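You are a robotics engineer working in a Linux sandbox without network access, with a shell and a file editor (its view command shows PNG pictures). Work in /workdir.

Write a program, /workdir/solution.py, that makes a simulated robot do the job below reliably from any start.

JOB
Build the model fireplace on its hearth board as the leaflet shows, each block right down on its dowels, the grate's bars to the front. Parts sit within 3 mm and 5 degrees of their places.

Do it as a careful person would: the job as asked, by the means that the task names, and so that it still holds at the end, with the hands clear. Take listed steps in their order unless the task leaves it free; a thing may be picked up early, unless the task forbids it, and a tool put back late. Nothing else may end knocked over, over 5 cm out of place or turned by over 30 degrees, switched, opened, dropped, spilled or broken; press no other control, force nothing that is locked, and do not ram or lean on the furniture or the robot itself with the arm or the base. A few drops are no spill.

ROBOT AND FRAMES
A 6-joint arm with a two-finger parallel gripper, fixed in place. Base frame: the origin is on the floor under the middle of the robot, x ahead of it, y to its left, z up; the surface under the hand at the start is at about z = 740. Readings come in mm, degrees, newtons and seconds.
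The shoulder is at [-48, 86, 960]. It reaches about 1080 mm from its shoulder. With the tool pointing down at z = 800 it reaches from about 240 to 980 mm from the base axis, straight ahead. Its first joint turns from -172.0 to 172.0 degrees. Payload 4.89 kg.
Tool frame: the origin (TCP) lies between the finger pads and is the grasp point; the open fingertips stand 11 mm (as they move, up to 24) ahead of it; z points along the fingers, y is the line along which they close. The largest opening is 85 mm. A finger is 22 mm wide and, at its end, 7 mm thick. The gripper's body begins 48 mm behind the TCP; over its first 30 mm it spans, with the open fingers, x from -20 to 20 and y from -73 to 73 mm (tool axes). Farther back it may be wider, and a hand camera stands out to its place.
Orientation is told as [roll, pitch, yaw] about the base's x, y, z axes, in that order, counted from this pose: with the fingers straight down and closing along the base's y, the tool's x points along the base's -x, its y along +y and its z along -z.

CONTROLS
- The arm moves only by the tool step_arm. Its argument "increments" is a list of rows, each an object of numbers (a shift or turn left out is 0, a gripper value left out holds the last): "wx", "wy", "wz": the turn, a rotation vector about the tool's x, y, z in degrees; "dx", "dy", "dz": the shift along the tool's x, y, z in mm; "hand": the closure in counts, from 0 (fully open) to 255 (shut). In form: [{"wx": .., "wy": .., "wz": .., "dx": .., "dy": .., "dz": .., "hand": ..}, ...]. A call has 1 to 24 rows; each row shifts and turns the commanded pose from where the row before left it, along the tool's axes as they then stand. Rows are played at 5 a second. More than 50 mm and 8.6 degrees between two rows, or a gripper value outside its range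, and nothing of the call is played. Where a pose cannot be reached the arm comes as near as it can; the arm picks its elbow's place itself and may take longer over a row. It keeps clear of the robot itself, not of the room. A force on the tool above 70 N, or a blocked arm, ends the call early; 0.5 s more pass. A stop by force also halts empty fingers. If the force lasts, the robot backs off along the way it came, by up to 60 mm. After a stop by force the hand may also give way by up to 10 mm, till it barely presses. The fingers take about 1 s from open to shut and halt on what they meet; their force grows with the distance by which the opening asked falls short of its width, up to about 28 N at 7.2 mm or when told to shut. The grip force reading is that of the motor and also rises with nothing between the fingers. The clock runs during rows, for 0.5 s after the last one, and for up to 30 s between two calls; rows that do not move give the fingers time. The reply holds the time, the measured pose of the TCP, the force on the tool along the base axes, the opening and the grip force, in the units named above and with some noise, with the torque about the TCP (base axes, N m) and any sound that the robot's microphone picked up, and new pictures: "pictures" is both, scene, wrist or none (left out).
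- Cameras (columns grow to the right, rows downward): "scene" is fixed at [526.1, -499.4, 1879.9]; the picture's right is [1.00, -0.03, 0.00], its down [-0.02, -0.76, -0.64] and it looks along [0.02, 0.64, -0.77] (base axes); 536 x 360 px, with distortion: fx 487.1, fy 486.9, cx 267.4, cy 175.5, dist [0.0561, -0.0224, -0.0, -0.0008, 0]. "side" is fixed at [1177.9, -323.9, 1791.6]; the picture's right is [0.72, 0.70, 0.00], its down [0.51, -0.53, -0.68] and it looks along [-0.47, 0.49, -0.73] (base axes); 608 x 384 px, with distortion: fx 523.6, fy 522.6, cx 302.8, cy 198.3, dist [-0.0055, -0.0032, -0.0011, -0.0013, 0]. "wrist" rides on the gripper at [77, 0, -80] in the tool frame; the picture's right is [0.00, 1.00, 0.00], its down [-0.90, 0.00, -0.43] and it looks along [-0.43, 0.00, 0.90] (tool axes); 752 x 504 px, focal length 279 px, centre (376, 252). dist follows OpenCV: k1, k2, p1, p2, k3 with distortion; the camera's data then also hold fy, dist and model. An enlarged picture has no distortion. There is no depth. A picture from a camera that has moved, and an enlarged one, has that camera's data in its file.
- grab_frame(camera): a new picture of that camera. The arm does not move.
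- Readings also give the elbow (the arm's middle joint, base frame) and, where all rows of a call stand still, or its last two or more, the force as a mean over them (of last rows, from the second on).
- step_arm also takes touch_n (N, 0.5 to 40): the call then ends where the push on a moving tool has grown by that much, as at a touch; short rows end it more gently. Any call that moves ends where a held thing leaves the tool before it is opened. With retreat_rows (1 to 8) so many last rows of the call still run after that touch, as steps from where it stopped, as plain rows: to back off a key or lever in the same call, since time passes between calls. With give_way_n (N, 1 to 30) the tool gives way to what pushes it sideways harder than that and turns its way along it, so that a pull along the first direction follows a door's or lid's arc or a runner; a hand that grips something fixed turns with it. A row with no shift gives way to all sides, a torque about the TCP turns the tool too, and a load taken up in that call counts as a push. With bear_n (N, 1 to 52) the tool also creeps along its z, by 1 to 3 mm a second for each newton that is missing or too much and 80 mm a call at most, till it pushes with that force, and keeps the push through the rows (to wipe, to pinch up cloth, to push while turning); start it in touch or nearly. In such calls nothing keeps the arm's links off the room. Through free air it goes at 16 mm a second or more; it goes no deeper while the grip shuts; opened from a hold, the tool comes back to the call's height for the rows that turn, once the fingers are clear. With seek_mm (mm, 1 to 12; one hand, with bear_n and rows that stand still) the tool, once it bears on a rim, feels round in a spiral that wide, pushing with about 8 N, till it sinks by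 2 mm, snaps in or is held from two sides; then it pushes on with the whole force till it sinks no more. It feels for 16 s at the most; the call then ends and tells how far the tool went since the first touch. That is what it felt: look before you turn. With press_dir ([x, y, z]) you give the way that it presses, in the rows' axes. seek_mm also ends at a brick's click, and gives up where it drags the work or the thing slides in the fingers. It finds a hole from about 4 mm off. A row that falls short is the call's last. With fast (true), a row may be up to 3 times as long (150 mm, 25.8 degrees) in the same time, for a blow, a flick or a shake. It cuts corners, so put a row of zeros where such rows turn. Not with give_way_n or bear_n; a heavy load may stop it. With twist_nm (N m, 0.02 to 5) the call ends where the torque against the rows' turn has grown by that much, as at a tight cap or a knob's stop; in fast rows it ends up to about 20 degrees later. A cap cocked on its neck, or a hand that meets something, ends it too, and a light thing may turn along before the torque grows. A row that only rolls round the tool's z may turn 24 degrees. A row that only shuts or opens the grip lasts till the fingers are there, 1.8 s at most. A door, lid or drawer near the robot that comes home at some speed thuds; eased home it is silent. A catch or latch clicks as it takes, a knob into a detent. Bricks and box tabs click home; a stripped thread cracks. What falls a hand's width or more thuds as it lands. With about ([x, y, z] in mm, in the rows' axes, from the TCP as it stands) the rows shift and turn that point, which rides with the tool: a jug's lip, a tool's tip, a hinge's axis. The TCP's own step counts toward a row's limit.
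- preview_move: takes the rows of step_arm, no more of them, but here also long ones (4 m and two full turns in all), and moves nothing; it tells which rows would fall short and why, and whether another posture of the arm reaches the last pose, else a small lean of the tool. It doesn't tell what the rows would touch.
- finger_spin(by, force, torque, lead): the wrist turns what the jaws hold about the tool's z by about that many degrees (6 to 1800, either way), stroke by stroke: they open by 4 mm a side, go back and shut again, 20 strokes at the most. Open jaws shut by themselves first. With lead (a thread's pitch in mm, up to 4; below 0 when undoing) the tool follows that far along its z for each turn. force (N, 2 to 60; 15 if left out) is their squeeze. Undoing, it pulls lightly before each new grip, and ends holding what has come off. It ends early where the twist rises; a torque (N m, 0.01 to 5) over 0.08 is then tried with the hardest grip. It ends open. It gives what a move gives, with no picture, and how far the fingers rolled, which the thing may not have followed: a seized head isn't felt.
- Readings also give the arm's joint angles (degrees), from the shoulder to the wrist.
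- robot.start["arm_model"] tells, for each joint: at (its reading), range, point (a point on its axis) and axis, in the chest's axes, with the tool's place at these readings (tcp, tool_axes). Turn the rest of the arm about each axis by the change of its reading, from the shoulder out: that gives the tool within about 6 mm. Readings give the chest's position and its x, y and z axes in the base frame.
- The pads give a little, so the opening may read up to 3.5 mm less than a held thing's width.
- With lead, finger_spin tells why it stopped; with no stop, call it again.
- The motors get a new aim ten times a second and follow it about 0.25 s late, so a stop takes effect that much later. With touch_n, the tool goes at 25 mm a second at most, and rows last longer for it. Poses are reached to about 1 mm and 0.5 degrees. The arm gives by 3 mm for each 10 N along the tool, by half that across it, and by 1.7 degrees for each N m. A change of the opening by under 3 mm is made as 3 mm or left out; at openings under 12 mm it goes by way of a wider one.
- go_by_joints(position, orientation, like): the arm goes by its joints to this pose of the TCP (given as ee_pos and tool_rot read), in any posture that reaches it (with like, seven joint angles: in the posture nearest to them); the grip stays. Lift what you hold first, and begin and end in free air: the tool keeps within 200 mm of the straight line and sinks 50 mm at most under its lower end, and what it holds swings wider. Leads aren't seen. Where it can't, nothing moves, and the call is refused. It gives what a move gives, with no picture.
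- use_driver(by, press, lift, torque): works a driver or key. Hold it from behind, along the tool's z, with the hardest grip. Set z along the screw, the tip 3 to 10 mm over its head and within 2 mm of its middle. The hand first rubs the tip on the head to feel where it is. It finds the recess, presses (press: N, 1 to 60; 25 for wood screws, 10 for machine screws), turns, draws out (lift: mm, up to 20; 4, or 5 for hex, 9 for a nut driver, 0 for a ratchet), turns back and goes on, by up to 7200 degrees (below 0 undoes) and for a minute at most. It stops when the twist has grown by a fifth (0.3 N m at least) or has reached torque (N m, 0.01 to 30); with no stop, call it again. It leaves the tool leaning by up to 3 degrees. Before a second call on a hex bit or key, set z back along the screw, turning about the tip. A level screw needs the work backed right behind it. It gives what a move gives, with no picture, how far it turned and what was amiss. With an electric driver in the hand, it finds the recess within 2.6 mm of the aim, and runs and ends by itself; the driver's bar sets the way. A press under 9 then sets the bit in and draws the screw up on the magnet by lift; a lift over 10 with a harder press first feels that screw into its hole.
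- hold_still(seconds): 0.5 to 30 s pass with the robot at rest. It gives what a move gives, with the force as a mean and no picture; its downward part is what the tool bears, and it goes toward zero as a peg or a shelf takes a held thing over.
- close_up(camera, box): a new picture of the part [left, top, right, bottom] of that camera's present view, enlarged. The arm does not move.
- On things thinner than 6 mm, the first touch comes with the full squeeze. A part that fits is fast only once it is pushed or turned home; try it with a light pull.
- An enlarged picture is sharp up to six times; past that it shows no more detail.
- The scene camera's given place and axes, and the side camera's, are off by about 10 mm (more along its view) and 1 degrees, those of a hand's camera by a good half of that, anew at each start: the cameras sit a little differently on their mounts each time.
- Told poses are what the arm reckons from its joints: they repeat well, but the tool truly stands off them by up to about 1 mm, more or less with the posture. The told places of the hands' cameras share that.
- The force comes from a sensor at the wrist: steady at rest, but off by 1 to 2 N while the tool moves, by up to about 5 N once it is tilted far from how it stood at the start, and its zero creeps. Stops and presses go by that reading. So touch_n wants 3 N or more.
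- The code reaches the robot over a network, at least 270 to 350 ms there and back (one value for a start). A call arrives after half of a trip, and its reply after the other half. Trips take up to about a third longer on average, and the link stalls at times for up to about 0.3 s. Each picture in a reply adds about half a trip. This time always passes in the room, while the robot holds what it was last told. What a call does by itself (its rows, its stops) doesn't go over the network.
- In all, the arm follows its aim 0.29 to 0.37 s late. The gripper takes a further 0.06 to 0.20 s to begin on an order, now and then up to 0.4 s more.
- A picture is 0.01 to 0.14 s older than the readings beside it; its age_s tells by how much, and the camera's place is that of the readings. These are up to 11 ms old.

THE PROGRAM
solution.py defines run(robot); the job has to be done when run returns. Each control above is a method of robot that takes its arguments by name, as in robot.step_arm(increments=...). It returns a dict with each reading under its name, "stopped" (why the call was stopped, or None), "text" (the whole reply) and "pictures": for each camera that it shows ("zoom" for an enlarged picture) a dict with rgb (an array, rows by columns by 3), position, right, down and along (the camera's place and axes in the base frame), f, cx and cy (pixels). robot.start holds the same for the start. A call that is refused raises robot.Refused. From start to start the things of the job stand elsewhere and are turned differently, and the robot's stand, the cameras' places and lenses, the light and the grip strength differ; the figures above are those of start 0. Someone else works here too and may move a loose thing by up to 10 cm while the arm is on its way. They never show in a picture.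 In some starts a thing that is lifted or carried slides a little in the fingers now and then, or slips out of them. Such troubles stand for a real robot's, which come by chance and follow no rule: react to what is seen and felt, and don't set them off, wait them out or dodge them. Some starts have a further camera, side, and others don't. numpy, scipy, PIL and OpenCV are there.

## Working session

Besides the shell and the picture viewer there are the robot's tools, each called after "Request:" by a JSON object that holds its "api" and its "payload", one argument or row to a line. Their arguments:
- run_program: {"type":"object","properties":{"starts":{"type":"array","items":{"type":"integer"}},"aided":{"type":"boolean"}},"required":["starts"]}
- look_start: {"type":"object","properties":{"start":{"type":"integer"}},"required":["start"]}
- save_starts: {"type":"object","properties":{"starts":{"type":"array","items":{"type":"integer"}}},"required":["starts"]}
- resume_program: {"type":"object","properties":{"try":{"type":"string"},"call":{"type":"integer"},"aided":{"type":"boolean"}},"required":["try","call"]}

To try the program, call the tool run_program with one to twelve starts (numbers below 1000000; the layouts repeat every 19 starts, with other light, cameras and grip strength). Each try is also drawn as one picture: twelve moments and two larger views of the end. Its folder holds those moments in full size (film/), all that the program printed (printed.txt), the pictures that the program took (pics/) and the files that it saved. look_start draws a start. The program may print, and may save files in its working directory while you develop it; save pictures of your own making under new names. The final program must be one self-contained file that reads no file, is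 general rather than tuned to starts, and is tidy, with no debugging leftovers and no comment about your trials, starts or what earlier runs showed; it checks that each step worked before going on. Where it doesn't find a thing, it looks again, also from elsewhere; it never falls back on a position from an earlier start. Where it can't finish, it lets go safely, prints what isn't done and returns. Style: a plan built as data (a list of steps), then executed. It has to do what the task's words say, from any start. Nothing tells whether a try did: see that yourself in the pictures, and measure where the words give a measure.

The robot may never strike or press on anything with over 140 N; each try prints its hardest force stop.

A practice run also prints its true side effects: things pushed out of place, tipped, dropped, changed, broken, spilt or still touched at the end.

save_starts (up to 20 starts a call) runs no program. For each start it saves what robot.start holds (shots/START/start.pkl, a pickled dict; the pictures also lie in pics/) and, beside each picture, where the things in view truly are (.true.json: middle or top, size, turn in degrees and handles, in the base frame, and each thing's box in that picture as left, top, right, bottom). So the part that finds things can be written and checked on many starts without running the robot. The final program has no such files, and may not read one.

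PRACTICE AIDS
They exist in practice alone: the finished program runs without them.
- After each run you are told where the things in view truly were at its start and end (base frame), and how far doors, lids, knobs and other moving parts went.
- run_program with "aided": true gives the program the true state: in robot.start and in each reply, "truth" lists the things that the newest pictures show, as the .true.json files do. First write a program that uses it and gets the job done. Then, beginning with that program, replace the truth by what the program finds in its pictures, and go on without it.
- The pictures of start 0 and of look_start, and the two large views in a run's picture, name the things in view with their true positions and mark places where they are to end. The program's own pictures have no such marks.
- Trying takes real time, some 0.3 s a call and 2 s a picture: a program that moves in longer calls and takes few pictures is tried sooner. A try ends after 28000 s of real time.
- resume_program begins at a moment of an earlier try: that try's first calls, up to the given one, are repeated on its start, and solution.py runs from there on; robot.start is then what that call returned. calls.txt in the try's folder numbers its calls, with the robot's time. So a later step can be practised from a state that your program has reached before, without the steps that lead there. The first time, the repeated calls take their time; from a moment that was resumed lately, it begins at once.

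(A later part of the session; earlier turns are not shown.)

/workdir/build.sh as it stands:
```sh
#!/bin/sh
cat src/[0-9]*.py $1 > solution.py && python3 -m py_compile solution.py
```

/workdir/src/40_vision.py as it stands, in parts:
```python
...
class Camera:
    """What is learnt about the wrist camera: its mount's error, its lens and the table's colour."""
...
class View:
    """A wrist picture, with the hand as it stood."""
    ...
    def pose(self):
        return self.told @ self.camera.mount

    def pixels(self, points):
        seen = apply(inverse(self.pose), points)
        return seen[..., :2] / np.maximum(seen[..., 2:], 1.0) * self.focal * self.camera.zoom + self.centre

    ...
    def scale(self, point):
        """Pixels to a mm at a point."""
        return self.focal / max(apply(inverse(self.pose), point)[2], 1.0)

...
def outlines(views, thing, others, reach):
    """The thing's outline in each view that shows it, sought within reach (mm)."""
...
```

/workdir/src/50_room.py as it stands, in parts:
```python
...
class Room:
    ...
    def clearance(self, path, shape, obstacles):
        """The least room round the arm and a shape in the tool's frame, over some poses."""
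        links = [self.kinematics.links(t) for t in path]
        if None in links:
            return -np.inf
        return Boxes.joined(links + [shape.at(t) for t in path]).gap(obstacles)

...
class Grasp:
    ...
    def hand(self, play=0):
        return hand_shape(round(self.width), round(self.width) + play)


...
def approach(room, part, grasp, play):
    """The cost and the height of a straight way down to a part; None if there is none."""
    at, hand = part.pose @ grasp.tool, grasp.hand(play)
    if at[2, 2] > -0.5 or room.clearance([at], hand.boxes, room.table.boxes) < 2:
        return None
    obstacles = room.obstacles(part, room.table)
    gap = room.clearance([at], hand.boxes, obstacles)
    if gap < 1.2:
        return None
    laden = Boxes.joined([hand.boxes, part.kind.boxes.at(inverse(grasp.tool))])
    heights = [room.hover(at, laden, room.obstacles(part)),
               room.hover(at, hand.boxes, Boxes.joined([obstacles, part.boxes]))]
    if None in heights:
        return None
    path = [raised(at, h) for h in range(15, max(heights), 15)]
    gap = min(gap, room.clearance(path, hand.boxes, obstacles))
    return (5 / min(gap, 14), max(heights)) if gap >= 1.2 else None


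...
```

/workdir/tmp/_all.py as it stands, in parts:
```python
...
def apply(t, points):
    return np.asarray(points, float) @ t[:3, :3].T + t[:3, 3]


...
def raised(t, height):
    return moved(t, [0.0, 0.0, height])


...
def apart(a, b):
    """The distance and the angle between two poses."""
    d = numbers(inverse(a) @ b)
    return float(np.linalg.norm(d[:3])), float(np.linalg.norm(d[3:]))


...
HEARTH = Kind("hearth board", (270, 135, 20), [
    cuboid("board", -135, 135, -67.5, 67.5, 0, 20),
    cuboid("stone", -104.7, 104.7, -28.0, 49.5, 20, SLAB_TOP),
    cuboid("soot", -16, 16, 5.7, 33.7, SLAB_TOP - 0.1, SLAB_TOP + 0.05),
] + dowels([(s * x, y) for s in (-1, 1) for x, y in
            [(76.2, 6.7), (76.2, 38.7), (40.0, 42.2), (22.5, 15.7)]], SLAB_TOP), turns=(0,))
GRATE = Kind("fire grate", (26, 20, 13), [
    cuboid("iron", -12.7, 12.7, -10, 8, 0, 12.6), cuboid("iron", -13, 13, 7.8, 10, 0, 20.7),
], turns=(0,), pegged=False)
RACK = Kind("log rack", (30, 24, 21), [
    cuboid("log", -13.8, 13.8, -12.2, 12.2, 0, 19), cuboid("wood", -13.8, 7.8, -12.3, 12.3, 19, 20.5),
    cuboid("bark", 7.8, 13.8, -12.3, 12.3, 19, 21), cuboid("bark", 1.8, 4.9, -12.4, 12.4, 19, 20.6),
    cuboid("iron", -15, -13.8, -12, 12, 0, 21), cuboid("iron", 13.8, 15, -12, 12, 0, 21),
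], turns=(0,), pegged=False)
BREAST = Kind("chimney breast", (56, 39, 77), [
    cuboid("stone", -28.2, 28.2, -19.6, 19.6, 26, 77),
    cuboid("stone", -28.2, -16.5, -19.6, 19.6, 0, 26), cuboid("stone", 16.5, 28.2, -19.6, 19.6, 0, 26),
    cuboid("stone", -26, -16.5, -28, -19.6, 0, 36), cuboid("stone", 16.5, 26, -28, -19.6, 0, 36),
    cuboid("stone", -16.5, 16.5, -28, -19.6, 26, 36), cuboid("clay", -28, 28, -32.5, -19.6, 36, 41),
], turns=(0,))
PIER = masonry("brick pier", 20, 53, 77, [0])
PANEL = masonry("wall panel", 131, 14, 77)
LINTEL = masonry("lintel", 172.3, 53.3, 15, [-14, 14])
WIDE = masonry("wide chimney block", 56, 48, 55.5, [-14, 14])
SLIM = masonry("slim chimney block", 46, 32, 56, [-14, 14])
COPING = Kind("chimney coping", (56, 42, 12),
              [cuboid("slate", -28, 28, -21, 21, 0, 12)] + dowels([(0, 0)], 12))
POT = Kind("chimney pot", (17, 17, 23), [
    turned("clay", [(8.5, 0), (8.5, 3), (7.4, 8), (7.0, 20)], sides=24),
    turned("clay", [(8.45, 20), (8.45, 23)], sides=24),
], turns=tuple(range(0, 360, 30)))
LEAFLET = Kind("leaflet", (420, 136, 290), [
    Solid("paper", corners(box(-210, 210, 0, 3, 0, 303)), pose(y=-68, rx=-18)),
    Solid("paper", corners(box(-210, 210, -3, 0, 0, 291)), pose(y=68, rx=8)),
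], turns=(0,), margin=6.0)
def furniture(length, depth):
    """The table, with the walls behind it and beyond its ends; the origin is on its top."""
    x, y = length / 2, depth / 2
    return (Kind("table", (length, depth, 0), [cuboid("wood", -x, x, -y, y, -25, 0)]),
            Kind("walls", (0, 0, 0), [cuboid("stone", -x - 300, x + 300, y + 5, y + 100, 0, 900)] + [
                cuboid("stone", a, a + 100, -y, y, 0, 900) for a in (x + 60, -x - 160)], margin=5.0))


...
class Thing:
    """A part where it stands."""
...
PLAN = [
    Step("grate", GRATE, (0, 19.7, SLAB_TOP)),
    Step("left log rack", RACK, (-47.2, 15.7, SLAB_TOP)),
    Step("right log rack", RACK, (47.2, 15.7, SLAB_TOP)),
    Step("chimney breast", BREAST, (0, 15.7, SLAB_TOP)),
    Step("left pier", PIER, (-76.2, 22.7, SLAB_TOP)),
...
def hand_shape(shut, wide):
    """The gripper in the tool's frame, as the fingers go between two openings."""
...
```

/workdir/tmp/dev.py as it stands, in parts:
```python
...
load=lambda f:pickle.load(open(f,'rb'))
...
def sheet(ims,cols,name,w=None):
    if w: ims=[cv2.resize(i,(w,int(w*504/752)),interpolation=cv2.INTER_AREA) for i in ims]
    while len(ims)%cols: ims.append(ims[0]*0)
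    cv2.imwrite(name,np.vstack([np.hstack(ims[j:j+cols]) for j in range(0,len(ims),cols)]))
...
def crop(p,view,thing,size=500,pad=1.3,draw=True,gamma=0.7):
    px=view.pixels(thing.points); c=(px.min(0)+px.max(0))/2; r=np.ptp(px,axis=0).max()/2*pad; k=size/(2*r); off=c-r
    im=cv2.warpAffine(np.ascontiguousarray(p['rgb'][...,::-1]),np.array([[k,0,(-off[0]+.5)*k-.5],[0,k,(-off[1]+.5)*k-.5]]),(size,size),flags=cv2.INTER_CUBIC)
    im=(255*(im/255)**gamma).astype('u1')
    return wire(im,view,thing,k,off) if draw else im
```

```bash
cd /workdir && cat src/60_scout.py src/70_build.py tmp/hooks.py
```

```text
# ---------------------------------------------------------------- looking round

TABLE_TOP = 740.0
OVERHEAD = 345.0
BIG_FIRST = [PANEL, BREAST, PIER, WIDE, SLIM, LINTEL, COPING, RACK, GRATE, POT]


class Scout:
    """Moves the hand through free air, takes pictures, and keeps the room up to date."""

    def __init__(self, robot):
        self.robot, self.arm, self.camera = robot, Arm(robot), Camera()
        self.room = Room(self.arm.kinematics)
        self.frame = np.array(robot.start["pictures"]["wrist"]["rgb"].shape[1::-1])
        self.lens = self.rig = None

    def hand(self):
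        return hand_shape(round(self.arm.width), round(self.arm.width))

    def travel(self, target, load=None):
        shape = Boxes.joined([self.hand().boxes] + ([load] if load else []))
        self.arm.follow(self.room.route(self.arm.aim, target, shape))

    def picture(self, middle=(0.5, 0.5), share=1.0):
        size = self.frame * np.clip(share, 0.2, 1)
        corner = np.clip(self.frame * middle - size / 2, 0, self.frame - size)
        part = [int(v) for v in np.r_[corner, corner + size]]
        return self.robot.close_up(camera="wrist", box=part)["pictures"]["zoom"]

    def look(self, points=None):
        """A view of the given points, or else of all that lies before the fingers."""
        middle, share = (0.5, 0.0), 2 / 3
        if points is not None:
            self.lens.told = self.arm.at @ self.rig
            pixels = np.clip(self.lens.pixels(points) / self.frame, 0, 1)
            middle, share = (pixels.min(0) + pixels.max(0)) / 2, np.ptp(pixels, axis=0).max() + 0.1
        return View(self.camera, self.picture(middle, share), Thing(self.hand(), self.arm.at))

    def visit(self, poses):
        """Go to the first of the poses that is free; False if none is."""
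        for at in poses:
            if self.room.clearance([at], self.hand().boxes, self.room.obstacles()) >= ROOM_TO_TRAVEL:
                self.travel(at)
                return True
        return False

    def facing(self, point, yaw, pitch=0, roll=0, distance=220):
        """Poses from which the camera faces a point, nearest first; yaw counts from the table's back."""
        slant = tool_pose((0, 0, 0), heading(self.room.table.pose[:, 1]) + yaw, pitch, roll)
        return [moved(slant, point - apply(slant, CAMERA + np.array([-0.2, 0, 0.98]) * (distance + more)))
                for more in (0, 30, 60, 100, 150)]

    def overview(self):
        """Pictures from high up, in a fan before the robot."""
        pictures = []
        self.arm.go(raised(self.arm.aim, TABLE_TOP + OVERHEAD + 15 - self.arm.aim[2, 3]))
        bearings = (0, 30, 60) if heading(self.arm.aim[:, 3]) < 30 else (60, 30, 0)
        for bearing in bearings:
            place = apply(pose(rz=bearing), [560, 0, TABLE_TOP + OVERHEAD + 15])
            self.arm.go(tool_pose(place, bearing))
            pictures.append((self.picture(), self.arm.at))
        self.camera.learn_wood([p for p, _ in pictures])
        views = [View(self.camera, p, Thing(self.hand(), at)) for p, at in pictures]
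        self.lens, self.rig = copy.copy(views[-1]), inverse(self.arm.at) @ views[-1].told
        return views

    def scan(self):
        """Views from high up, all along the table."""
        table, views = self.room.table, []
        stations = [(-0.27, 0.2, 1), (-0.15, -0.1, 1), (0, 0, 1), (0, 0, -1),
                    (0.14, -0.1, -1), (0.27, 0.2, -1), (0.38, 0, -1)]
        for along, back, side in stations:
            at = table.pose @ tool_pose([along * table.kind.size[0], back * table.kind.size[1], OVERHEAD],
                                        90 + 90 * side)
            inward = -unit(at[:3, 3] * [1, 1, 0])
            poses = [moved(at, inward * pull) for pull in range(0, 300, 15)]
            if self.visit(t for t in poses if self.arm.kinematics.posture(moved(t, -12 * inward))):
                views.append(self.look())
        return views

    def inspect(self, point):
        """Close views of a point from two sides."""
        views = []
        for yaws in [(60, 90, 30, 0), (-60, -90, -30, 0)]:
            poses = (t for pitch in (0, 15, 30, 45) for yaw in yaws for t in self.facing(point, yaw, pitch))
            if self.visit(poses):
                views.append(self.look(point + corners(box(-80, 80, -80, 80, 0, 60))))
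        return views

    def settle_in(self):
        """Find the table and the hearth, and calibrate the camera on the hearth."""
        room = self.room
        wide = self.overview()
        room.table, room.walls = find_table(wide, TABLE_TOP)
        views = self.scan()
        guess = find_hearth(wide + views, room.table)
        if guess is None:
            raise Trouble("the hearth board is not in sight")
        room.hearth, _ = calibrate(self.camera, wide + views, guess, [room.table], 1e-3)
        room.table, room.walls = find_table(views, TABLE_TOP)
        self.take_stock(wide + views, [])
        close = []
        for yaw, pitch, roll in [(0, 0, -20), (-80, 0, 0), (0, 22, 0), (0, -10, 0), (80, 0, 0), (0, 0, 20)]:
            if self.visit(self.facing(raised(room.hearth.pose, SLAB_TOP)[:3, 3], yaw, pitch, roll)):
                close.append(self.look())
        room.hearth, sure = calibrate(self.camera, wide + views + close, room.hearth, [room.table], 3)
        if sure < SURE or len(close) < 3:
            raise Trouble("the camera could not be calibrated")
        room.table, room.walls = find_table(views, room.hearth.pose[2, 3])
        return wide + views

    def take_stock(self, views, kinds):
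        """Find the leaflet and the given parts, looking closer at whatever is left over."""
        room = self.room
        for last in (False, True):
            survey = Survey(views, [room.table, room.walls, room.hearth])
            leaflet = survey.find_leaflet()
            found = [survey.find(kind) for kind in sorted(kinds, key=BIG_FIRST.index)]
            room.loose = [part for part in found if part]
            room.fixtures = ([leaflet] if leaflet else []) + survey.clutter()
            if last or all(found):
                return
            for blob in survey.leftovers():
                views = views + self.inspect(survey.grid.outline(blob)[0][:3, 3])
# ---------------------------------------------------------------- building

def note(*_):
    pass


class Builder(Scout):
    """Carries out the plan, one part at a time."""

    def __init__(self, robot):
        super().__init__(robot)
        self.done = []

    def targets(self, step):
        place = self.room.hearth.pose @ pose(*step.place)
        return [(0.0, place @ pose(rz=turn)) for turn in step.kind.turns]

    def choose(self, step):
        options = [(plan_move(self.room, part, self.targets(step)), part)
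                   for part in self.room.loose if part.kind is step.kind]
        options = [o for o in options if o[0]]
        if not options:
            raise Trouble(f"the {step.name} can't be taken")
        return min(options, key=lambda o: o[0].grasp.cost)

    def lower(self, target, step, touch=4.0):
        """Go straight to a pose, stopping at a touch. Returns whether there was one."""
        return bool(self.arm.play(self.arm.line(target, step), touch_n=touch))

    def take(self, part, move):
        arm, room, grasp = self.arm, self.room, move.grasp
        arm.set_width(grasp.width + GRIP_PLAY)
        self.travel(raised(part.pose @ grasp.tool, move.lift))
        view = self.look(part.points)
        seen, sure = fit([view], part, room.things(part))
        note("pre", view, seen, sure, numbers(inverse(part.pose) @ seen.pose))
        if sure < SURE:
            raise Trouble(f"the {part.kind.name} is no longer where it was")
        if len(part.kind.turns) > 2:
            seen.pose = moved(part.pose, seen.middle - part.middle)
        part.pose = seen.pose
        at = part.pose @ grasp.tool
        arm.go(raised(at, move.lift))
        if self.lower(at, 5):
            raise Trouble("the fingers met something")
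        held = inverse(arm.at) @ part.pose
        arm.set_width(0)
        note("grip", None, None, arm.width - grasp.width, numbers(inverse(at) @ arm.at))
        if abs(arm.width - grasp.width) > 4:
            raise Trouble(f"the {part.kind.name} is not in the fingers")
        room.loose.remove(part)
        slip = numbers(held @ grasp.tool)
        held = pose(slip[0], 0, slip[2]) @ inverse(grasp.tool)
        arm.go(raised(at, move.lift), 15)
        return held

    def sight(self, kind, held):
        """The held part and the hearth as one picture shows them."""
        arm, room = self.arm, self.room
        part = Thing(kind, arm.at @ held)
        view = self.look(np.vstack([part.points, room.hearth.points]))
        hearth, sure = fit([view], room.hearth, room.things(room.hearth) + [part], (3, 1.5, 0.8))
        note("hearth", view, hearth, sure, numbers(inverse(room.hearth.pose) @ hearth.pose))
        view = self.look(part.points)
        seen, sure = fit([view], part, room.things(), freedom=(5, 0.5, 5, 0, 5, 0), axes=arm.at[:3, :3])
        note("held", view, seen, sure, numbers(inverse(arm.at) @ seen.pose @ inverse(held)))
        return part, hearth

    def put(self, step, move, held):
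        arm, room = self.arm, self.room
        place = inverse(room.hearth.pose) @ move.target
        self.travel(raised(move.target @ inverse(held), move.drop), step.kind.boxes.at(held))
        part, hearth = self.sight(step.kind, held)
        seat = hearth.pose @ place @ inverse(held)
        arm.go(raised(seat, move.drop))
        touched = self.lower(raised(seat, 10), 3)
        note("above", None, None, touched, numbers(inverse(raised(seat, 10)) @ arm.at))
        if not touched:
            touched = self.lower(raised(seat, -4), 1)
        note("seat", None, None, touched, np.r_[numbers(inverse(seat) @ arm.at), arm.reading["force"]])
        arm.set_width(move.grasp.width + RELEASE_PLAY)
        arm.go(raised(arm.at, move.drop), 15)
        part = Thing(step.kind, hearth.pose @ place)
        view = self.look(part.points)
        seen, sure = fit([view], part, room.things(), freedom=(5, 5, 5, 0, 0, 5))
        note("placed", view, seen, sure, numbers(inverse(part.pose) @ seen.pose))
        solids = room.hearth.kind.solids + [Solid(s.finish, s.points, place) for s in step.kind.solids]
        room.hearth = Thing(Kind(HEARTH.name, HEARTH.size, solids), room.hearth.pose)

    def build(self, step):
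        move, part = self.choose(step)
        note(step.name, None, None, move.grasp.cost, np.r_[tool_angles(move.grasp.tool), move.grasp.tool[:3, 3], move.lift, move.drop])
        self.put(step, move, self.take(part, move))
        self.done.append(step)


def run(robot):
    builder = Builder(robot)
    builder.take_stock(builder.settle_in(), [step.kind for step in PLAN])
    for step in PLAN:
        builder.build(step)

import pickle, time, traceback, io, sys
_log=open('log.txt','w'); _n=[0]
_View_init=View.__init__
def _vi(self,camera,picture,hand=None):
    _View_init(self,camera,picture,hand); self.picture=picture
View.__init__=_vi
def note(tag,view=None,thing=None,value=0,vec=()):
    _n[0]+=1
    print(f'{_n[0]:3d} c{_B.calls if _B else 0} {tag:10s} {float(value):.2f}',np.round(np.array(vec,float),2).tolist(),file=_log,flush=True)
    if view is not None:
        pickle.dump(dict(picture=view.picture,hand=(round(_B.arm.width),_B.arm.at),kind=thing.kind.name,pose=thing.pose,mount=view.camera.mount,zoom=view.camera.zoom,wood=view.camera.wood,hearth=_B.room.hearth.pose,done=[s.name for s in _B.done],
            things=[(t.kind.name,t.pose,t.kind.size) for t in _B.room.things()]),open(f'n{_n[0]:03d}_{tag}.pkl','wb'))
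_B=None
_bi=Builder.__init__
class _Count:
    def __init__(s,r): s.r=r
    def __getattr__(s,k):
        v=getattr(s.r,k)
        if k in('step_arm','close_up','grab_frame','hold_still'):
            def f(**kw):
                _B.calls+=1; out=v(**kw)
                if out.get('stopped'): print('    stop c%d:'%_B.calls,out['stopped'][:110],file=_log,flush=True)
                return out
            return f
        return v
def _binit(self,robot):
    global _B; _B=self; self.calls=0; _bi(self,_Count(robot))
Builder.__init__=_binit
_run=run
def run(robot):
    t0=time.time()
    try: _run(robot)
    except Exception: traceback.print_exc(file=_log); _log.flush(); print('EXC',sys.exc_info()[1])
    print('done',len(_B.done),'calls',_B.calls,'t',_B.arm.reading['time_s'],'real',round(time.time()-t0))
```

```bash
cd /workdir && ls runs runs/008_start0; cat runs/008_start0/log.txt; tail -15 runs/008_start0/calls.txt | cut -c1-400; cat tmp/dev.py
```

```text
runs:
002_start1
003_start0
004_start0
005_start0
006_start0
007_start0
007_start1
007_start11
007_start17
007_start3
007_start6
007_start7
007_start9
008_start0

runs/008_start0:
calls.txt
film
film.png
log.txt
n002_pre.pkl
pics
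printed.txt
solution.py
  1 c35 grate      1.91 [0.0, -0.0, 0.0, 0.0, 0.0, 29.17, 40.0, 40.0]
  2 c38 pre        0.83 [0.19, 0.59, 0.0, 0.0, 0.0, 0.39]
  3 c41 grip       -0.10 [-0.01, -0.89, 0.03, 0.1, -0.0, -0.22]
    stop c43: stopped in row 8: the held thing left the tool; the commanded pose is now the measured one
Traceback (most recent call last):
  File "solution.py", line 1321, in run
    try: _run(robot)
         ~~~~^^^^^^^
  File "solution.py", line 1288, in run
    builder.build(step)
    ~~~~~~~~~~~~~^^^^^^
  File "solution.py", line 1280, in build
    self.put(step, move, self.take(part, move))
    ~~~~~~~~^^^^^^^^^^^^^^^^^^^^^^^^^^^^^^^^^^^
  File "solution.py", line 1259, in put
    self.travel(raised(move.target @ inverse(held), move.drop), step.kind.boxes.at(held))
    ~~~~~~~~~~~^^^^^^^^^^^^^^^^^^^^^^^^^^^^^^^^^^^^^^^^^^^^^^^^^^^^^^^^^^^^^^^^^^^^^^^^^^
  File "solution.py", line 1085, in travel
    self.arm.follow(self.room.route(self.arm.aim, target, shape))
    ~~~~~~~~~~~~~~~^^^^^^^^^^^^^^^^^^^^^^^^^^^^^^^^^^^^^^^^^^^^^^
  File "solution.py", line 456, in follow
    raise Trouble(stopped)
<run_path>.Trouble: stopped in row 8: the held thing left the tool; the commanded pose is now the measured one
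29 61.6 s close_up
30 64.2 s step_arm
31 64.6 s close_up
32 68.7 s step_arm
33 69.0 s close_up
34 73.3 s step_arm
35 73.7 s close_up
36 85.2 s step_arm
37 90.1 s step_arm
38 90.5 s close_up
39 92.0 s step_arm
40 94.8 s step_arm
41 96.4 s step_arm
42 98.0 s step_arm
43 100.7 s step_arm
import pickle,sys,glob,json,time
_src=''.join(open(f).read() for f in sorted(glob.glob('/workdir/src/[0-9]*.py')))
exec(compile(_src,'/workdir/tmp/_all.py','exec')); open('/workdir/tmp/_all.py','w').write(_src)
np.set_printoptions(precision=2,suppress=True,linewidth=170)
load=lambda f:pickle.load(open(f,'rb'))
KINDS={'hearth board':HEARTH,'log rack':RACK,'brick pier':PIER,'fire grate':GRATE,'chimney breast':BREAST,'brick wall panel':PANEL,'brick lintel':LINTEL,'wide chimney block':WIDE,'slim chimney block':SLIM,'chimney coping':COPING,'chimney pot':POT,'leaflet':LEAFLET}
def true_things(T):
    out=[]
    for t in T:
        if t['name'] in KINDS:
            p=pose(*t['centre'][:2],740,rz=t['yaw'])
            if t['name']=='chimney breast': p=p@pose(y=6.5)
            out.append(Thing(KINDS[t['name']],p))
    return out
def overlay(rgb,view,thing,others=[],wire=False):
    im=np.ascontiguousarray(rgb[...,::-1]).copy(); S=lambda q:tuple((q*16).astype(int))
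    if wire:
        for s in thing.kind.solids:
            cv2.polylines(im,[(cv2.convexHull(view.pixels(apply(thing.pose,s.points)).astype('f4'))*16).astype(int)],True,(255,255,0),1,cv2.LINE_AA,4)
    for o in outlines([view],thing,others,0.8):
        for q,f in zip(view.pixels(apply(thing.pose,o.points)),o.found): cv2.circle(im,S(q),24,(0,255,0) if f else (0,0,255),-1,cv2.LINE_AA,4)
    return im
def sheet(ims,cols,name,w=None):
    if w: ims=[cv2.resize(i,(w,int(w*504/752)),interpolation=cv2.INTER_AREA) for i in ims]
    while len(ims)%cols: ims.append(ims[0]*0)
    cv2.imwrite(name,np.vstack([np.hstack(ims[j:j+cols]) for j in range(0,len(ims),cols)]))
def camof(s):
    m,z,w=load('/workdir/tmp/cams.pkl')[s]; return Camera(m,z,w)
def wire(im,view,thing,k=1,off=(0,0),col=(255,255,0)):
    for s in thing.kind.solids:
        cv2.polylines(im,[(cv2.convexHull(((view.pixels(apply(thing.pose,s.points))-off+.5)*k-.5).astype('f4'))*16).astype(int)],True,col,1,cv2.LINE_AA,4)
    return im
def crop(p,view,thing,size=500,pad=1.3,draw=True,gamma=0.7):
    px=view.pixels(thing.points); c=(px.min(0)+px.max(0))/2; r=np.ptp(px,axis=0).max()/2*pad; k=size/(2*r); off=c-r
    im=cv2.warpAffine(np.ascontiguousarray(p['rgb'][...,::-1]),np.array([[k,0,(-off[0]+.5)*k-.5],[0,k,(-off[1]+.5)*k-.5]]),(size,size),flags=cv2.INTER_CUBIC)
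    im=(255*(im/255)**gamma).astype('u1')
    return wire(im,view,thing,k,off) if draw else im
```

View /workdir/runs/008_start0/film.png

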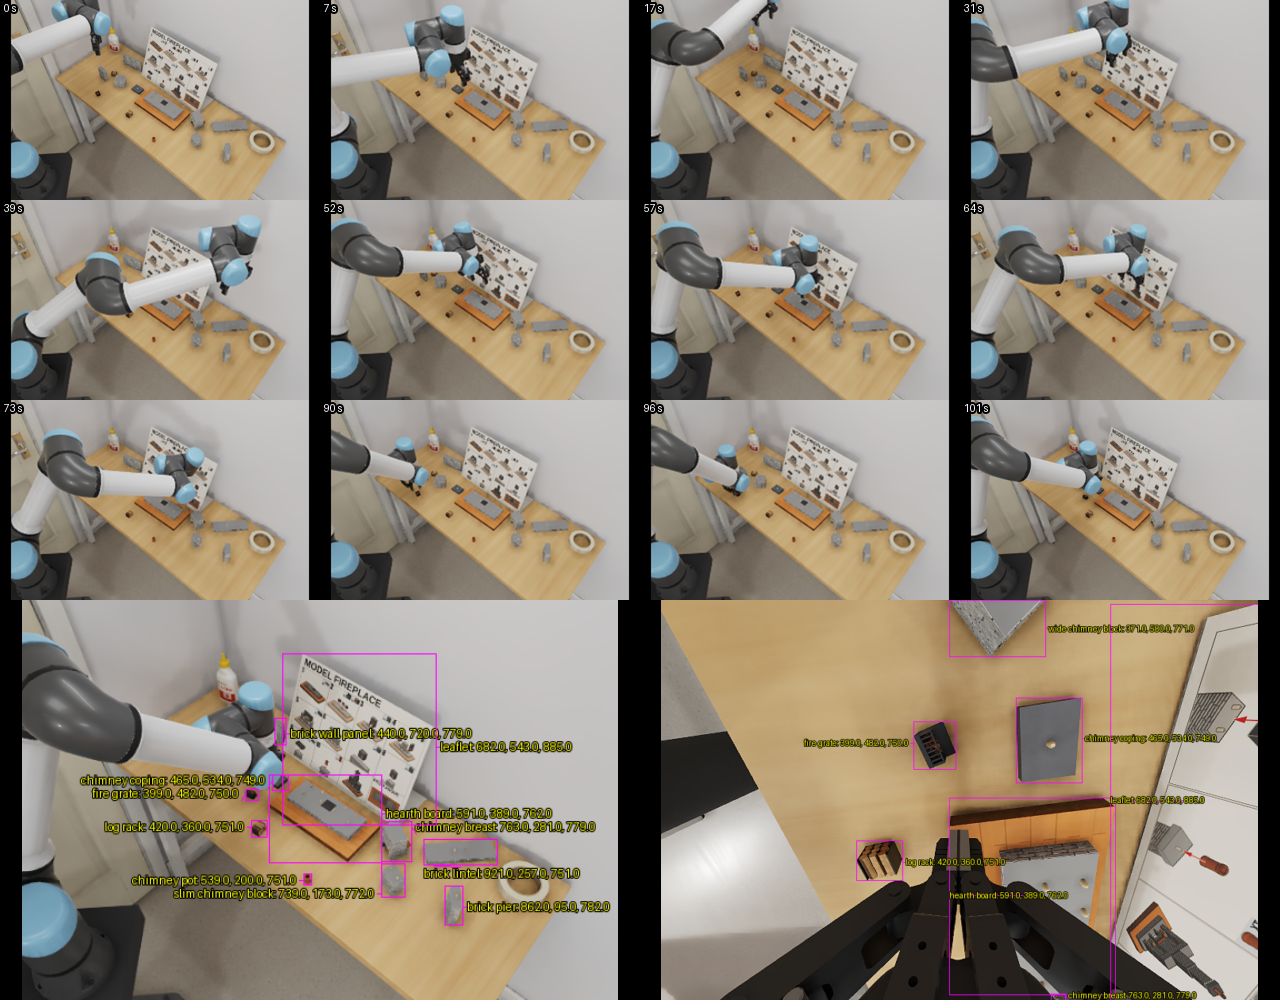

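```bash
cd /workdir && python3 - <<'E'
import re
s=open('src/50_room.py').read()
s=s.replace("""    gap = room.clearance([at], hand.boxes, obstacles)
    if gap < 1.2:
        return None
    laden""","""    if room.clearance([at], hand.boxes, obstacles) < 1.2:
        return None
    laden""")
s=s.replace("""    path = [raised(at, h) for h in range(15, max(heights), 15)]
    gap = min(gap, room.clearance(path, hand.boxes, obstacles))
""","""    gap = room.clearance([raised(at, h) for h in range(9, max(heights), 15)], hand.boxes, obstacles)
""")
open('src/50_room.py','w').write(s)
E
./build.sh tmp/hooks.py
```

```text
(no output)
```

Request:
{"api": "run_program", "payload": {
  "starts": [0,2,4],
  "aided": true
}}

```text
start 0: the program ran to its end; ended at 121 s after 54 calls; force stops 0; side effects: none; picture: runs/009_start0/film.png
truly, at the start (base frame, mm): hearth board middle [591.0, 389.0, 762.0], turned -44.0 degrees; log rack middle [330.0, 663.0, 751.0], turned 171.0 degrees; brick pier middle [273.0, 636.0, 782.0], turned 40.0 degrees; log rack middle [420.0, 360.0, 751.0], turned -128.0 degrees; brick pier middle [862.0, 95.0, 782.0], turned 170.0 degrees; fire grate middle [247.0, 515.0, 750.0], turned -63.0 degrees; chimney breast middle [763.0, 281.0, 779.0], turned 107.0 degrees; brick wall panel middle [440.0, 720.0, 779.0], turned -37.0 degrees; brick lintel middle [921.0, 257.0, 751.0], turned 1.0 degrees; wide chimney block middle [371.0, 580.0, 771.0], turned 170.0 degrees; slim chimney block middle [739.0, 173.0, 772.0], turned -69.0 degrees; chimney coping middle [465.0, 534.0, 749.0], turned -44.0 degrees; chimney pot middle [539.0, 200.0, 751.0], turned 52.0 degrees; leaflet middle [682.0, 543.0, 885.0], turned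 -47.0 degrees; door lever middle [-130.0, 609.0, 1021.0], turned to -0.0 degrees (shut 0.0, open 40.0)
truly, at the end (base frame, mm): hearth board middle [591.0, 389.0, 762.0], turned -44.0 degrees; log rack middle [330.0, 663.0, 751.0], turned 171.0 degrees; brick pier middle [273.0, 636.0, 782.0], turned 40.0 degrees; log rack middle [420.0, 360.0, 751.0], turned -128.0 degrees; brick pier middle [862.0, 95.0, 782.0], turned 170.0 degrees; fire grate middle [604.0, 403.0, 787.0], turned -44.0 degrees; chimney breast middle [763.0, 281.0, 779.0], turned 107.0 degrees; brick wall panel middle [440.0, 720.0, 779.0], turned -37.0 degrees; brick lintel middle [921.0, 257.0, 751.0], turned 1.0 degrees; wide chimney block middle [371.0, 580.0, 771.0], turned 170.0 degrees; slim chimney block middle [739.0, 173.0, 772.0], turned -69.0 degrees; chimney coping middle [465.0, 534.0, 749.0], turned -44.0 degrees; chimney pot middle [539.0, 200.0, 751.0], turned 52.0 degrees; leaflet middle [682.0, 543.0, 885.0], turned -47.0 degrees
truly, parts that move: door lever turns from 0 (shut) to 40 (open) degrees: -0 at the start, -0 to -0 on the way, -0 at the end
EXC the log rack is no longer where it was
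done 1 calls 54 t 120.6 real 81

start 2: the program ran to its end; ended at 151 s after 69 calls; force stops 0; side effects: none; picture: runs/009_start2/film.png
truly, at the start (base frame, mm): hearth board middle [590.0, 239.0, 762.0], turned -44.0 degrees; log rack middle [558.0, 101.0, 751.0], turned -21.0 degrees; brick pier middle [385.0, 256.0, 782.0], turned -54.0 degrees; log rack middle [674.0, -92.0, 751.0], turned -131.0 degrees; brick pier middle [808.0, -203.0, 782.0], turned 59.0 degrees; fire grate middle [300.0, 360.0, 750.0], turned -50.0 degrees; chimney breast middle [704.0, -8.0, 779.0], turned -122.0 degrees; brick wall panel middle [463.0, 546.0, 779.0], turned -46.0 degrees; brick lintel middle [940.0, 70.0, 751.0], turned -169.0 degrees; wide chimney block middle [364.0, 490.0, 771.0], turned 125.0 degrees; slim chimney block middle [800.0, 9.0, 772.0], turned 21.0 degrees; chimney coping middle [224.0, 412.0, 749.0], turned 133.0 degrees; chimney pot middle [752.0, -111.0, 751.0], turned 114.0 degrees; leaflet middle [737.0, 357.0, 885.0], turned -47.0 degrees; glue bottle middle [360.0, 714.0, 827.0], turned -35.0 degrees
truly, at the end (base frame, mm): hearth board middle [590.0, 239.0, 762.0], turned -44.0 degrees; log rack middle [558.0, 101.0, 751.0], turned -21.0 degrees; brick pier middle [385.0, 256.0, 782.0], turned -54.0 degrees; log rack middle [565.0, 283.0, 788.0], turned -44.0 degrees; brick pier middle [808.0, -203.0, 782.0], turned 59.0 degrees; fire grate middle [603.0, 253.0, 787.0], turned -44.0 degrees; chimney breast middle [704.0, -8.0, 779.0], turned -122.0 degrees; brick wall panel middle [463.0, 546.0, 779.0], turned -46.0 degrees; brick lintel middle [940.0, 70.0, 751.0], turned -169.0 degrees; wide chimney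 block middle [364.0, 490.0, 771.0], turned 125.0 degrees; slim chimney block middle [800.0, 9.0, 772.0], turned 21.0 degrees; chimney coping middle [224.0, 412.0, 749.0], turned 133.0 degrees; chimney pot middle [752.0, -111.0, 751.0], turned 114.0 degrees; leaflet middle [737.0, 357.0, 885.0], turned -47.0 degrees
truly, parts that move: door lever turns from 0 (shut) to 40 (open) degrees: -0 at the start, -0 to -0 on the way, -0 at the end
EXC the log rack is no longer where it was
done 2 calls 69 t 150.3 real 105

start 4: the program ran to its end; ended at 293 s after 138 calls; force stops 0; side effects: none; picture: runs/009_start4/film.png
truly, at the start (base frame, mm): hearth board middle [564.0, 302.0, 762.0], turned -55.0 degrees; log rack middle [509.0, 117.0, 751.0], turned -132.0 degrees; brick pier middle [274.0, 417.0, 782.0], turned 27.0 degrees; log rack middle [556.0, 59.0, 751.0], turned 128.0 degrees; brick pier middle [797.0, -10.0, 782.0], turned 143.0 degrees; fire grate middle [320.0, 461.0, 750.0], turned -110.0 degrees; chimney breast middle [393.0, 266.0, 779.0], turned -177.0 degrees; brick wall panel middle [436.0, 620.0, 779.0], turned -21.0 degrees; brick lintel middle [814.0, 142.0, 751.0], turned -44.0 degrees; wide chimney block middle [389.0, 512.0, 771.0], turned 172.0 degrees; slim chimney block middle [744.0, 88.0, 772.0], turned -107.0 degrees; chimney coping middle [328.0, 370.0, 749.0], turned 53.0 degrees; chimney pot middle [873.0, 220.0, 751.0], turned 102.0 degrees; leaflet middle [713.0, 452.0, 885.0], turned -43.0 degrees
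truly, at the end (base frame, mm): hearth board middle [564.0, 302.0, 762.0], turned -55.0 degrees; log rack middle [603.0, 274.0, 788.0], turned -55.0 degrees; brick pier middle [626.0, 253.0, 819.0], turned -55.0 degrees; log rack middle [550.0, 351.0, 788.0], turned -55.0 degrees; brick pier middle [539.0, 378.0, 819.0], turned 125.0 degrees; fire grate middle [580.0, 314.0, 787.0], turned -55.0 degrees; chimney breast middle [571.0, 307.0, 816.0], turned -55.0 degrees; brick wall panel middle [436.0, 620.0, 779.0], turned -21.0 degrees; brick lintel middle [814.0, 142.0, 751.0], turned -44.0 degrees; wide chimney block middle [417.0, 426.0, 771.0], turned 170.0 degrees; slim chimney block middle [744.0, 88.0, 772.0], turned -107.0 degrees; chimney coping middle [328.0, 370.0, 749.0], turned 53.0 degrees; chimney pot middle [873.0, 220.0, 751.0], turned 102.0 degrees; glue bottle middle [325.0, 820.0, 827.0], turned -35.0 degrees; leaflet middle [713.0, 452.0, 885.0], turned -43.0 degrees
EXC the wall panel is no longer where it was
done 6 calls 138 t 292.8 real 210
```

```bash
cd /workdir && for s in 0 2 4; do grep -v '^  *File\|^    [a-z~^]' runs/009_start$s/log.txt; grep 'stop c' runs/009_start$s/log.txt | cut -c1-150 | head -3; done
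```

```text
  1 c35 grate      1.48 [-0.0, -0.0, 0.0, 0.0, 0.0, 26.37, 40.0, 40.0]
  2 c38 pre        0.82 [-0.24, 0.6, 0.0, 0.0, 0.0, 0.46]
  3 c41 grip       -0.10 [-0.54, -0.44, -0.38, 0.0, 0.1, -0.03]
  4 c44 hearth     0.91 [0.2, -0.19, 0.0, 0.0, 0.0, -0.02]
  5 c45 held       1.00 [-0.64, -0.08, 0.59, -0.0, -3.47, -0.0]
  6 c47 above      0.00 [0.4, -0.03, 0.1, -0.0, 0.2, 0.11]
  7 c48 seat       1.00 [0.33, -0.25, -0.1, -0.0, 0.2, 0.11, 0.7, 0.0, 1.3]
  8 c51 placed     0.88 [0.46, -0.42, 0.28, 0.0, 0.0, -0.14]
  9 c51 left log rack 1.48 [-0.0, -0.0, 0.0, 0.0, 0.0, 32.91, 30.0, 30.0]
 10 c54 pre        0.49 [-0.41, -0.36, 0.0, 0.0, 0.0, -0.06]
Traceback (most recent call last):
<run_path>.Trouble: the log rack is no longer where it was
    stop c48: stopped in row 14: the force on the tool changed by as much as was asked; the commanded pose now lies on the r
  1 c34 grate      1.48 [0.0, -0.0, 0.0, 0.0, 0.0, 26.37, 40.0, 40.0]
  2 c37 pre        0.79 [0.39, 0.66, 0.0, 0.0, 0.0, 0.08]
  3 c40 grip       0.00 [-0.15, 0.22, -0.76, 0.2, -0.1, 0.13]
  4 c43 hearth     0.83 [0.01, -0.26, 0.0, 0.0, 0.0, 0.0]
  5 c44 held       1.00 [0.73, -0.64, 0.85, -0.0, -3.21, -0.0]
  6 c46 above      0.00 [0.08, -0.21, -0.7, -0.2, 0.1, 0.18]
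  7 c47 seat       1.00 [-0.07, 0.5, 0.0, -0.2, 0.1, 0.08, 0.2, 0.5, 0.5]
  8 c50 placed     0.83 [0.29, -0.1, -0.32, 0.0, 0.0, -0.05]
  9 c50 left log rack 1.48 [-0.0, -0.0, 0.0, 0.0, 0.0, 32.91, 30.0, 30.0]
 10 c53 pre        0.54 [-0.65, -0.83, 0.0, 0.0, 0.0, -0.59]
 11 c56 grip       0.70 [0.48, 0.8, -0.82, 0.0, 0.0, -0.23]
 12 c59 hearth     0.64 [-0.18, -0.06, 0.0, 0.0, 0.0, -0.04]
 13 c60 held       0.57 [0.98, -0.16, -0.88, 0.0, 1.2, -0.0]
 14 c62 above      0.00 [0.19, -0.18, 0.1, 0.0, 0.0, -0.06]
 15 c63 seat       1.00 [0.55, -0.38, -0.2, 0.0, 0.0, -0.06, 0.4, 0.5, 0.0]
 16 c66 placed     0.67 [-1.4, -0.35, 1.54, 0.0, 0.0, 0.16]
 17 c66 right log rack 1.48 [0.0, -0.0, 0.0, 0.0, 0.0, 32.91, 30.0, 30.0]
 18 c69 pre        0.49 [-0.14, 0.1, 0.0, 0.0, 0.0, -0.03]
Traceback (most recent call last):
<run_path>.Trouble: the log rack is no longer where it was
    stop c47: stopped in row 15: the force on the tool changed by as much as was asked; the commanded pose now lies on the r
    stop c63: stopped in row 13: the force on the tool changed by as much as was asked; the commanded pose now lies on the r
  1 c34 grate      1.48 [0.0, -0.0, 0.0, 0.0, 0.0, 26.37, 60.0, 40.0]
  2 c38 pre        0.96 [0.13, 0.75, 0.0, 0.0, 0.0, -0.68]
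  3 c41 grip       0.00 [-0.03, 0.0, 0.08, -0.1, 0.1, 0.09]
  4 c44 hearth     0.86 [0.1, 0.19, 0.0, 0.0, 0.0, -0.01]
  5 c45 held       0.95 [2.09, -0.03, -0.59, -0.0, -4.05, 0.0]
  6 c47 above      0.00 [-0.27, 0.19, -0.3, 0.1, 0.2, -0.32]
  7 c48 seat       1.00 [-0.08, 0.09, 0.2, 0.1, 0.2, -0.32, 0.4, -1.2, 0.1]
  8 c51 placed     0.81 [0.16, 0.22, -0.21, 0.0, 0.0, 0.16]
  9 c51 left log rack 1.48 [-0.0, -0.0, 0.0, 0.0, 0.0, 32.91, 30.0, 30.0]
 10 c55 pre        0.58 [0.84, -0.07, 0.0, 0.0, 0.0, 0.47]
 11 c58 grip       0.80 [-0.61, 0.4, -0.58, -0.1, 0.3, 0.22]
 12 c62 hearth     0.63 [0.32, 0.21, 0.0, 0.0, 0.0, 0.07]
 13 c63 held       0.60 [-3.87, -0.27, 5.66, 0.0, 3.58, 0.0]
 14 c65 above      0.00 [0.52, 0.25, 0.4, -0.1, 0.1, 0.06]
 15 c66 seat       1.00 [0.57, 0.17, -0.2, -0.1, 0.1, 0.16, 0.1, -1.7, -0.1]
 16 c69 placed     0.58 [-2.15, 0.26, 2.28, 0.0, 0.0, 0.24]
 17 c69 right log rack 1.48 [0.0, -0.0, 0.0, 0.0, 0.0, 32.91, 30.0, 30.0]
 18 c72 pre        0.55 [-0.18, 0.39, 0.0, 0.0, 0.0, 0.27]
 19 c75 grip       0.80 [0.13, 0.69, -0.08, -0.3, -0.2, -0.21]
 20 c78 hearth     0.52 [-0.84, 0.3, 0.0, 0.0, 0.0, -0.1]
 21 c79 held       0.61 [1.46, 0.01, -2.14, -0.0, 1.22, 0.0]
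 22 c81 above      0.00 [-0.42, -0.48, 0.3, 0.0, 0.2, -0.01]
 23 c82 seat       1.00 [-0.65, -0.15, -0.2, 0.0, 0.2, -0.01, 0.9, -0.9, -0.9]
 24 c85 placed     0.62 [-1.11, 0.06, 2.03, 0.0, 0.0, 0.31]
 25 c85 chimney breast 1.00 [-90.0, -0.0, 0.0, 0.0, 0.0, 70.77, 50.0, 50.0]
 26 c88 pre        0.75 [-0.29, -0.53, 0.0, 0.0, 0.0, 0.09]
 27 c91 grip       -0.10 [-0.07, 0.07, 0.18, 0.2, 0.1, 0.08]
 28 c95 hearth     0.52 [-0.13, -0.07, 0.0, 0.0, 0.0, 0.04]
 29 c96 held       0.89 [0.58, 0.07, -0.84, -0.0, -0.15, -0.0]
 30 c98 above      0.00 [0.21, -0.08, 1.3, -0.3, -0.2, -0.17]
 31 c99 seat       1.00 [-0.07, -0.03, -0.5, -0.2, -0.1, -0.17, 0.3, -1.0, 0.0]
 32 c102 placed     0.87 [0.29, 0.23, 1.08, 0.0, 0.0, 0.45]
 33 c102 left pier  1.00 [-90.0, -0.0, 0.0, 0.0, 0.0, 75.17, 50.0, 50.0]
 34 c105 pre        0.73 [0.03, 0.64, 0.0, 0.0, 0.0, 0.77]
 35 c108 grip       0.00 [-0.32, -0.9, 0.58, -0.1, 0.2, 0.18]
 36 c112 hearth     0.49 [0.15, 0.09, 0.0, 0.0, 0.0, 0.05]
 37 c113 held       0.79 [1.17, 0.05, -1.62, -0.0, -0.27, -0.0]
 38 c115 above      0.00 [-0.09, -0.46, 0.2, 0.1, -0.2, 0.05]
 39 c116 seat       1.00 [0.07, 0.02, 0.2, 0.1, -0.2, 0.05, 0.5, -1.3, -0.8]
 40 c119 placed     0.85 [0.22, 1.28, 2.22, 0.0, 0.0, 0.08]
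 41 c119 right pier 1.00 [-90.0, -0.0, 0.0, 0.0, 0.0, 75.17, 50.0, 50.0]
 42 c122 pre        0.85 [0.88, 0.14, 0.0, 0.0, 0.0, -0.2]
 43 c125 grip       0.00 [-0.28, -0.18, 0.18, 0.0, -0.1, 0.15]
 44 c128 hearth     0.45 [-0.51, -0.26, 0.0, 0.0, 0.0, -0.03]
 45 c129 held       0.60 [1.88, -0.01, -2.73, -0.0, 0.14, 0.0]
 46 c131 above      0.00 [0.39, 0.18, -0.1, 0.2, -0.0, -0.23]
 47 c132 seat       1.00 [0.36, 0.76, 0.2, 0.1, -0.1, -0.23, 0.7, -2.2, 0.0]
 48 c135 placed     0.77 [0.44, 1.5, 2.35, 0.0, 0.0, 0.48]
 49 c135 wall panel 2.92 [-0.0, -0.0, 0.0, -48.0, -0.0, 75.23, 50.0, 100.0]
 50 c138 pre        0.49 [0.82, -0.19, 0.0, 0.0, 0.0, -0.04]
Traceback (most recent call last):
<run_path>.Trouble: the wall panel is no longer where it was
    stop c48: stopped in row 15: the force on the tool changed by as much as was asked; the commanded pose now lies on the r
    stop c66: stopped in row 12: the force on the tool changed by as much as was asked; the commanded pose now lies on the r
    stop c82: stopped in row 14: the force on the tool changed by as much as was asked; the commanded pose now lies on the r
```

```bash
cd /workdir && cat >> tmp/dev.py <<'E'
ALLK={k.name:k for k in [HEARTH,GRATE,RACK,BREAST,PIER,PANEL,LINTEL,WIDE,SLIM,COPING,POT,LEAFLET]}
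def noted(f):
    """view, thing, others, picture from a note file"""
    d=load(f); cam=Camera(d['mount'],d['zoom'],d['wood'])
    view=View(cam,d['picture'],Thing(hand_shape(d['hand'][0],d['hand'][0]),d['hand'][1]))
    thing=Thing(ALLK[d['kind']],d['pose']); others=[]
    for n,p,size in d['things']:
        if n=='table': others+= [Thing(k,p) for k in furniture(*size[:2])]
        elif n in ALLK and not (n==d['kind'] and apart(p,d['pose'])[0]<12): others.append(Thing(ALLK[n],p))
    for st in PLAN:
        if st.name in d['done'] and d.get('merged',True): others.append(Thing(st.kind,d['hearth']@pose(*st.place)))
    return view,thing,others,d
def cropfit(p,view,thing,others,size=500,pad=1.3,gamma=0.7,reach=0.8):
    px=view.pixels(thing.points); c=(px.min(0)+px.max(0))/2; r=np.ptp(px,axis=0).max()/2*pad; k=size/(2*r); off=c-r
    im=crop(p,view,thing,size,pad,False,gamma)
    for o in outlines([view],thing,others,reach):
        q=view.pixels(apply(thing.pose,o.points)); e=np.abs(((q-o.marks)*o.normals).sum(1))
        for a,m,f,ee in zip(q,o.marks,o.found,e):
            good=f and ee<max(1.2,0.6*reach*view.scale(thing.middle))
            cv2.circle(im,tuple((((a-off+.5)*k-.5)*16).astype(int)),28,(0,255,0) if good else (0,255,255) if f else (0,0,255),-1,cv2.LINE_AA,4)
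    return im
E
cat > tmp/v1.py <<'E'
exec(open('/workdir/tmp/dev.py').read())
ims=[]
for f in sys.argv[1:]:
    v,t,o,d=noted(f); ims.append(cropfit(d['picture'],v,t,o,440))
sheet(ims,3,'/workdir/tmp/o.png')
E
python3 tmp/v1.py runs/009_start0/n010_pre.pkl runs/009_start2/n018_pre.pkl runs/009_start4/n050_pre.pkl runs/009_start4/n013_held.pkl runs/009_start4/n045_held.pkl runs/009_start4/n044_hearth.pkl runs/009_start4/n005_held.pkl runs/009_start4/n029_held.pkl runs/009_start4/n048_placed.pkl
```

```text
(no output)
```

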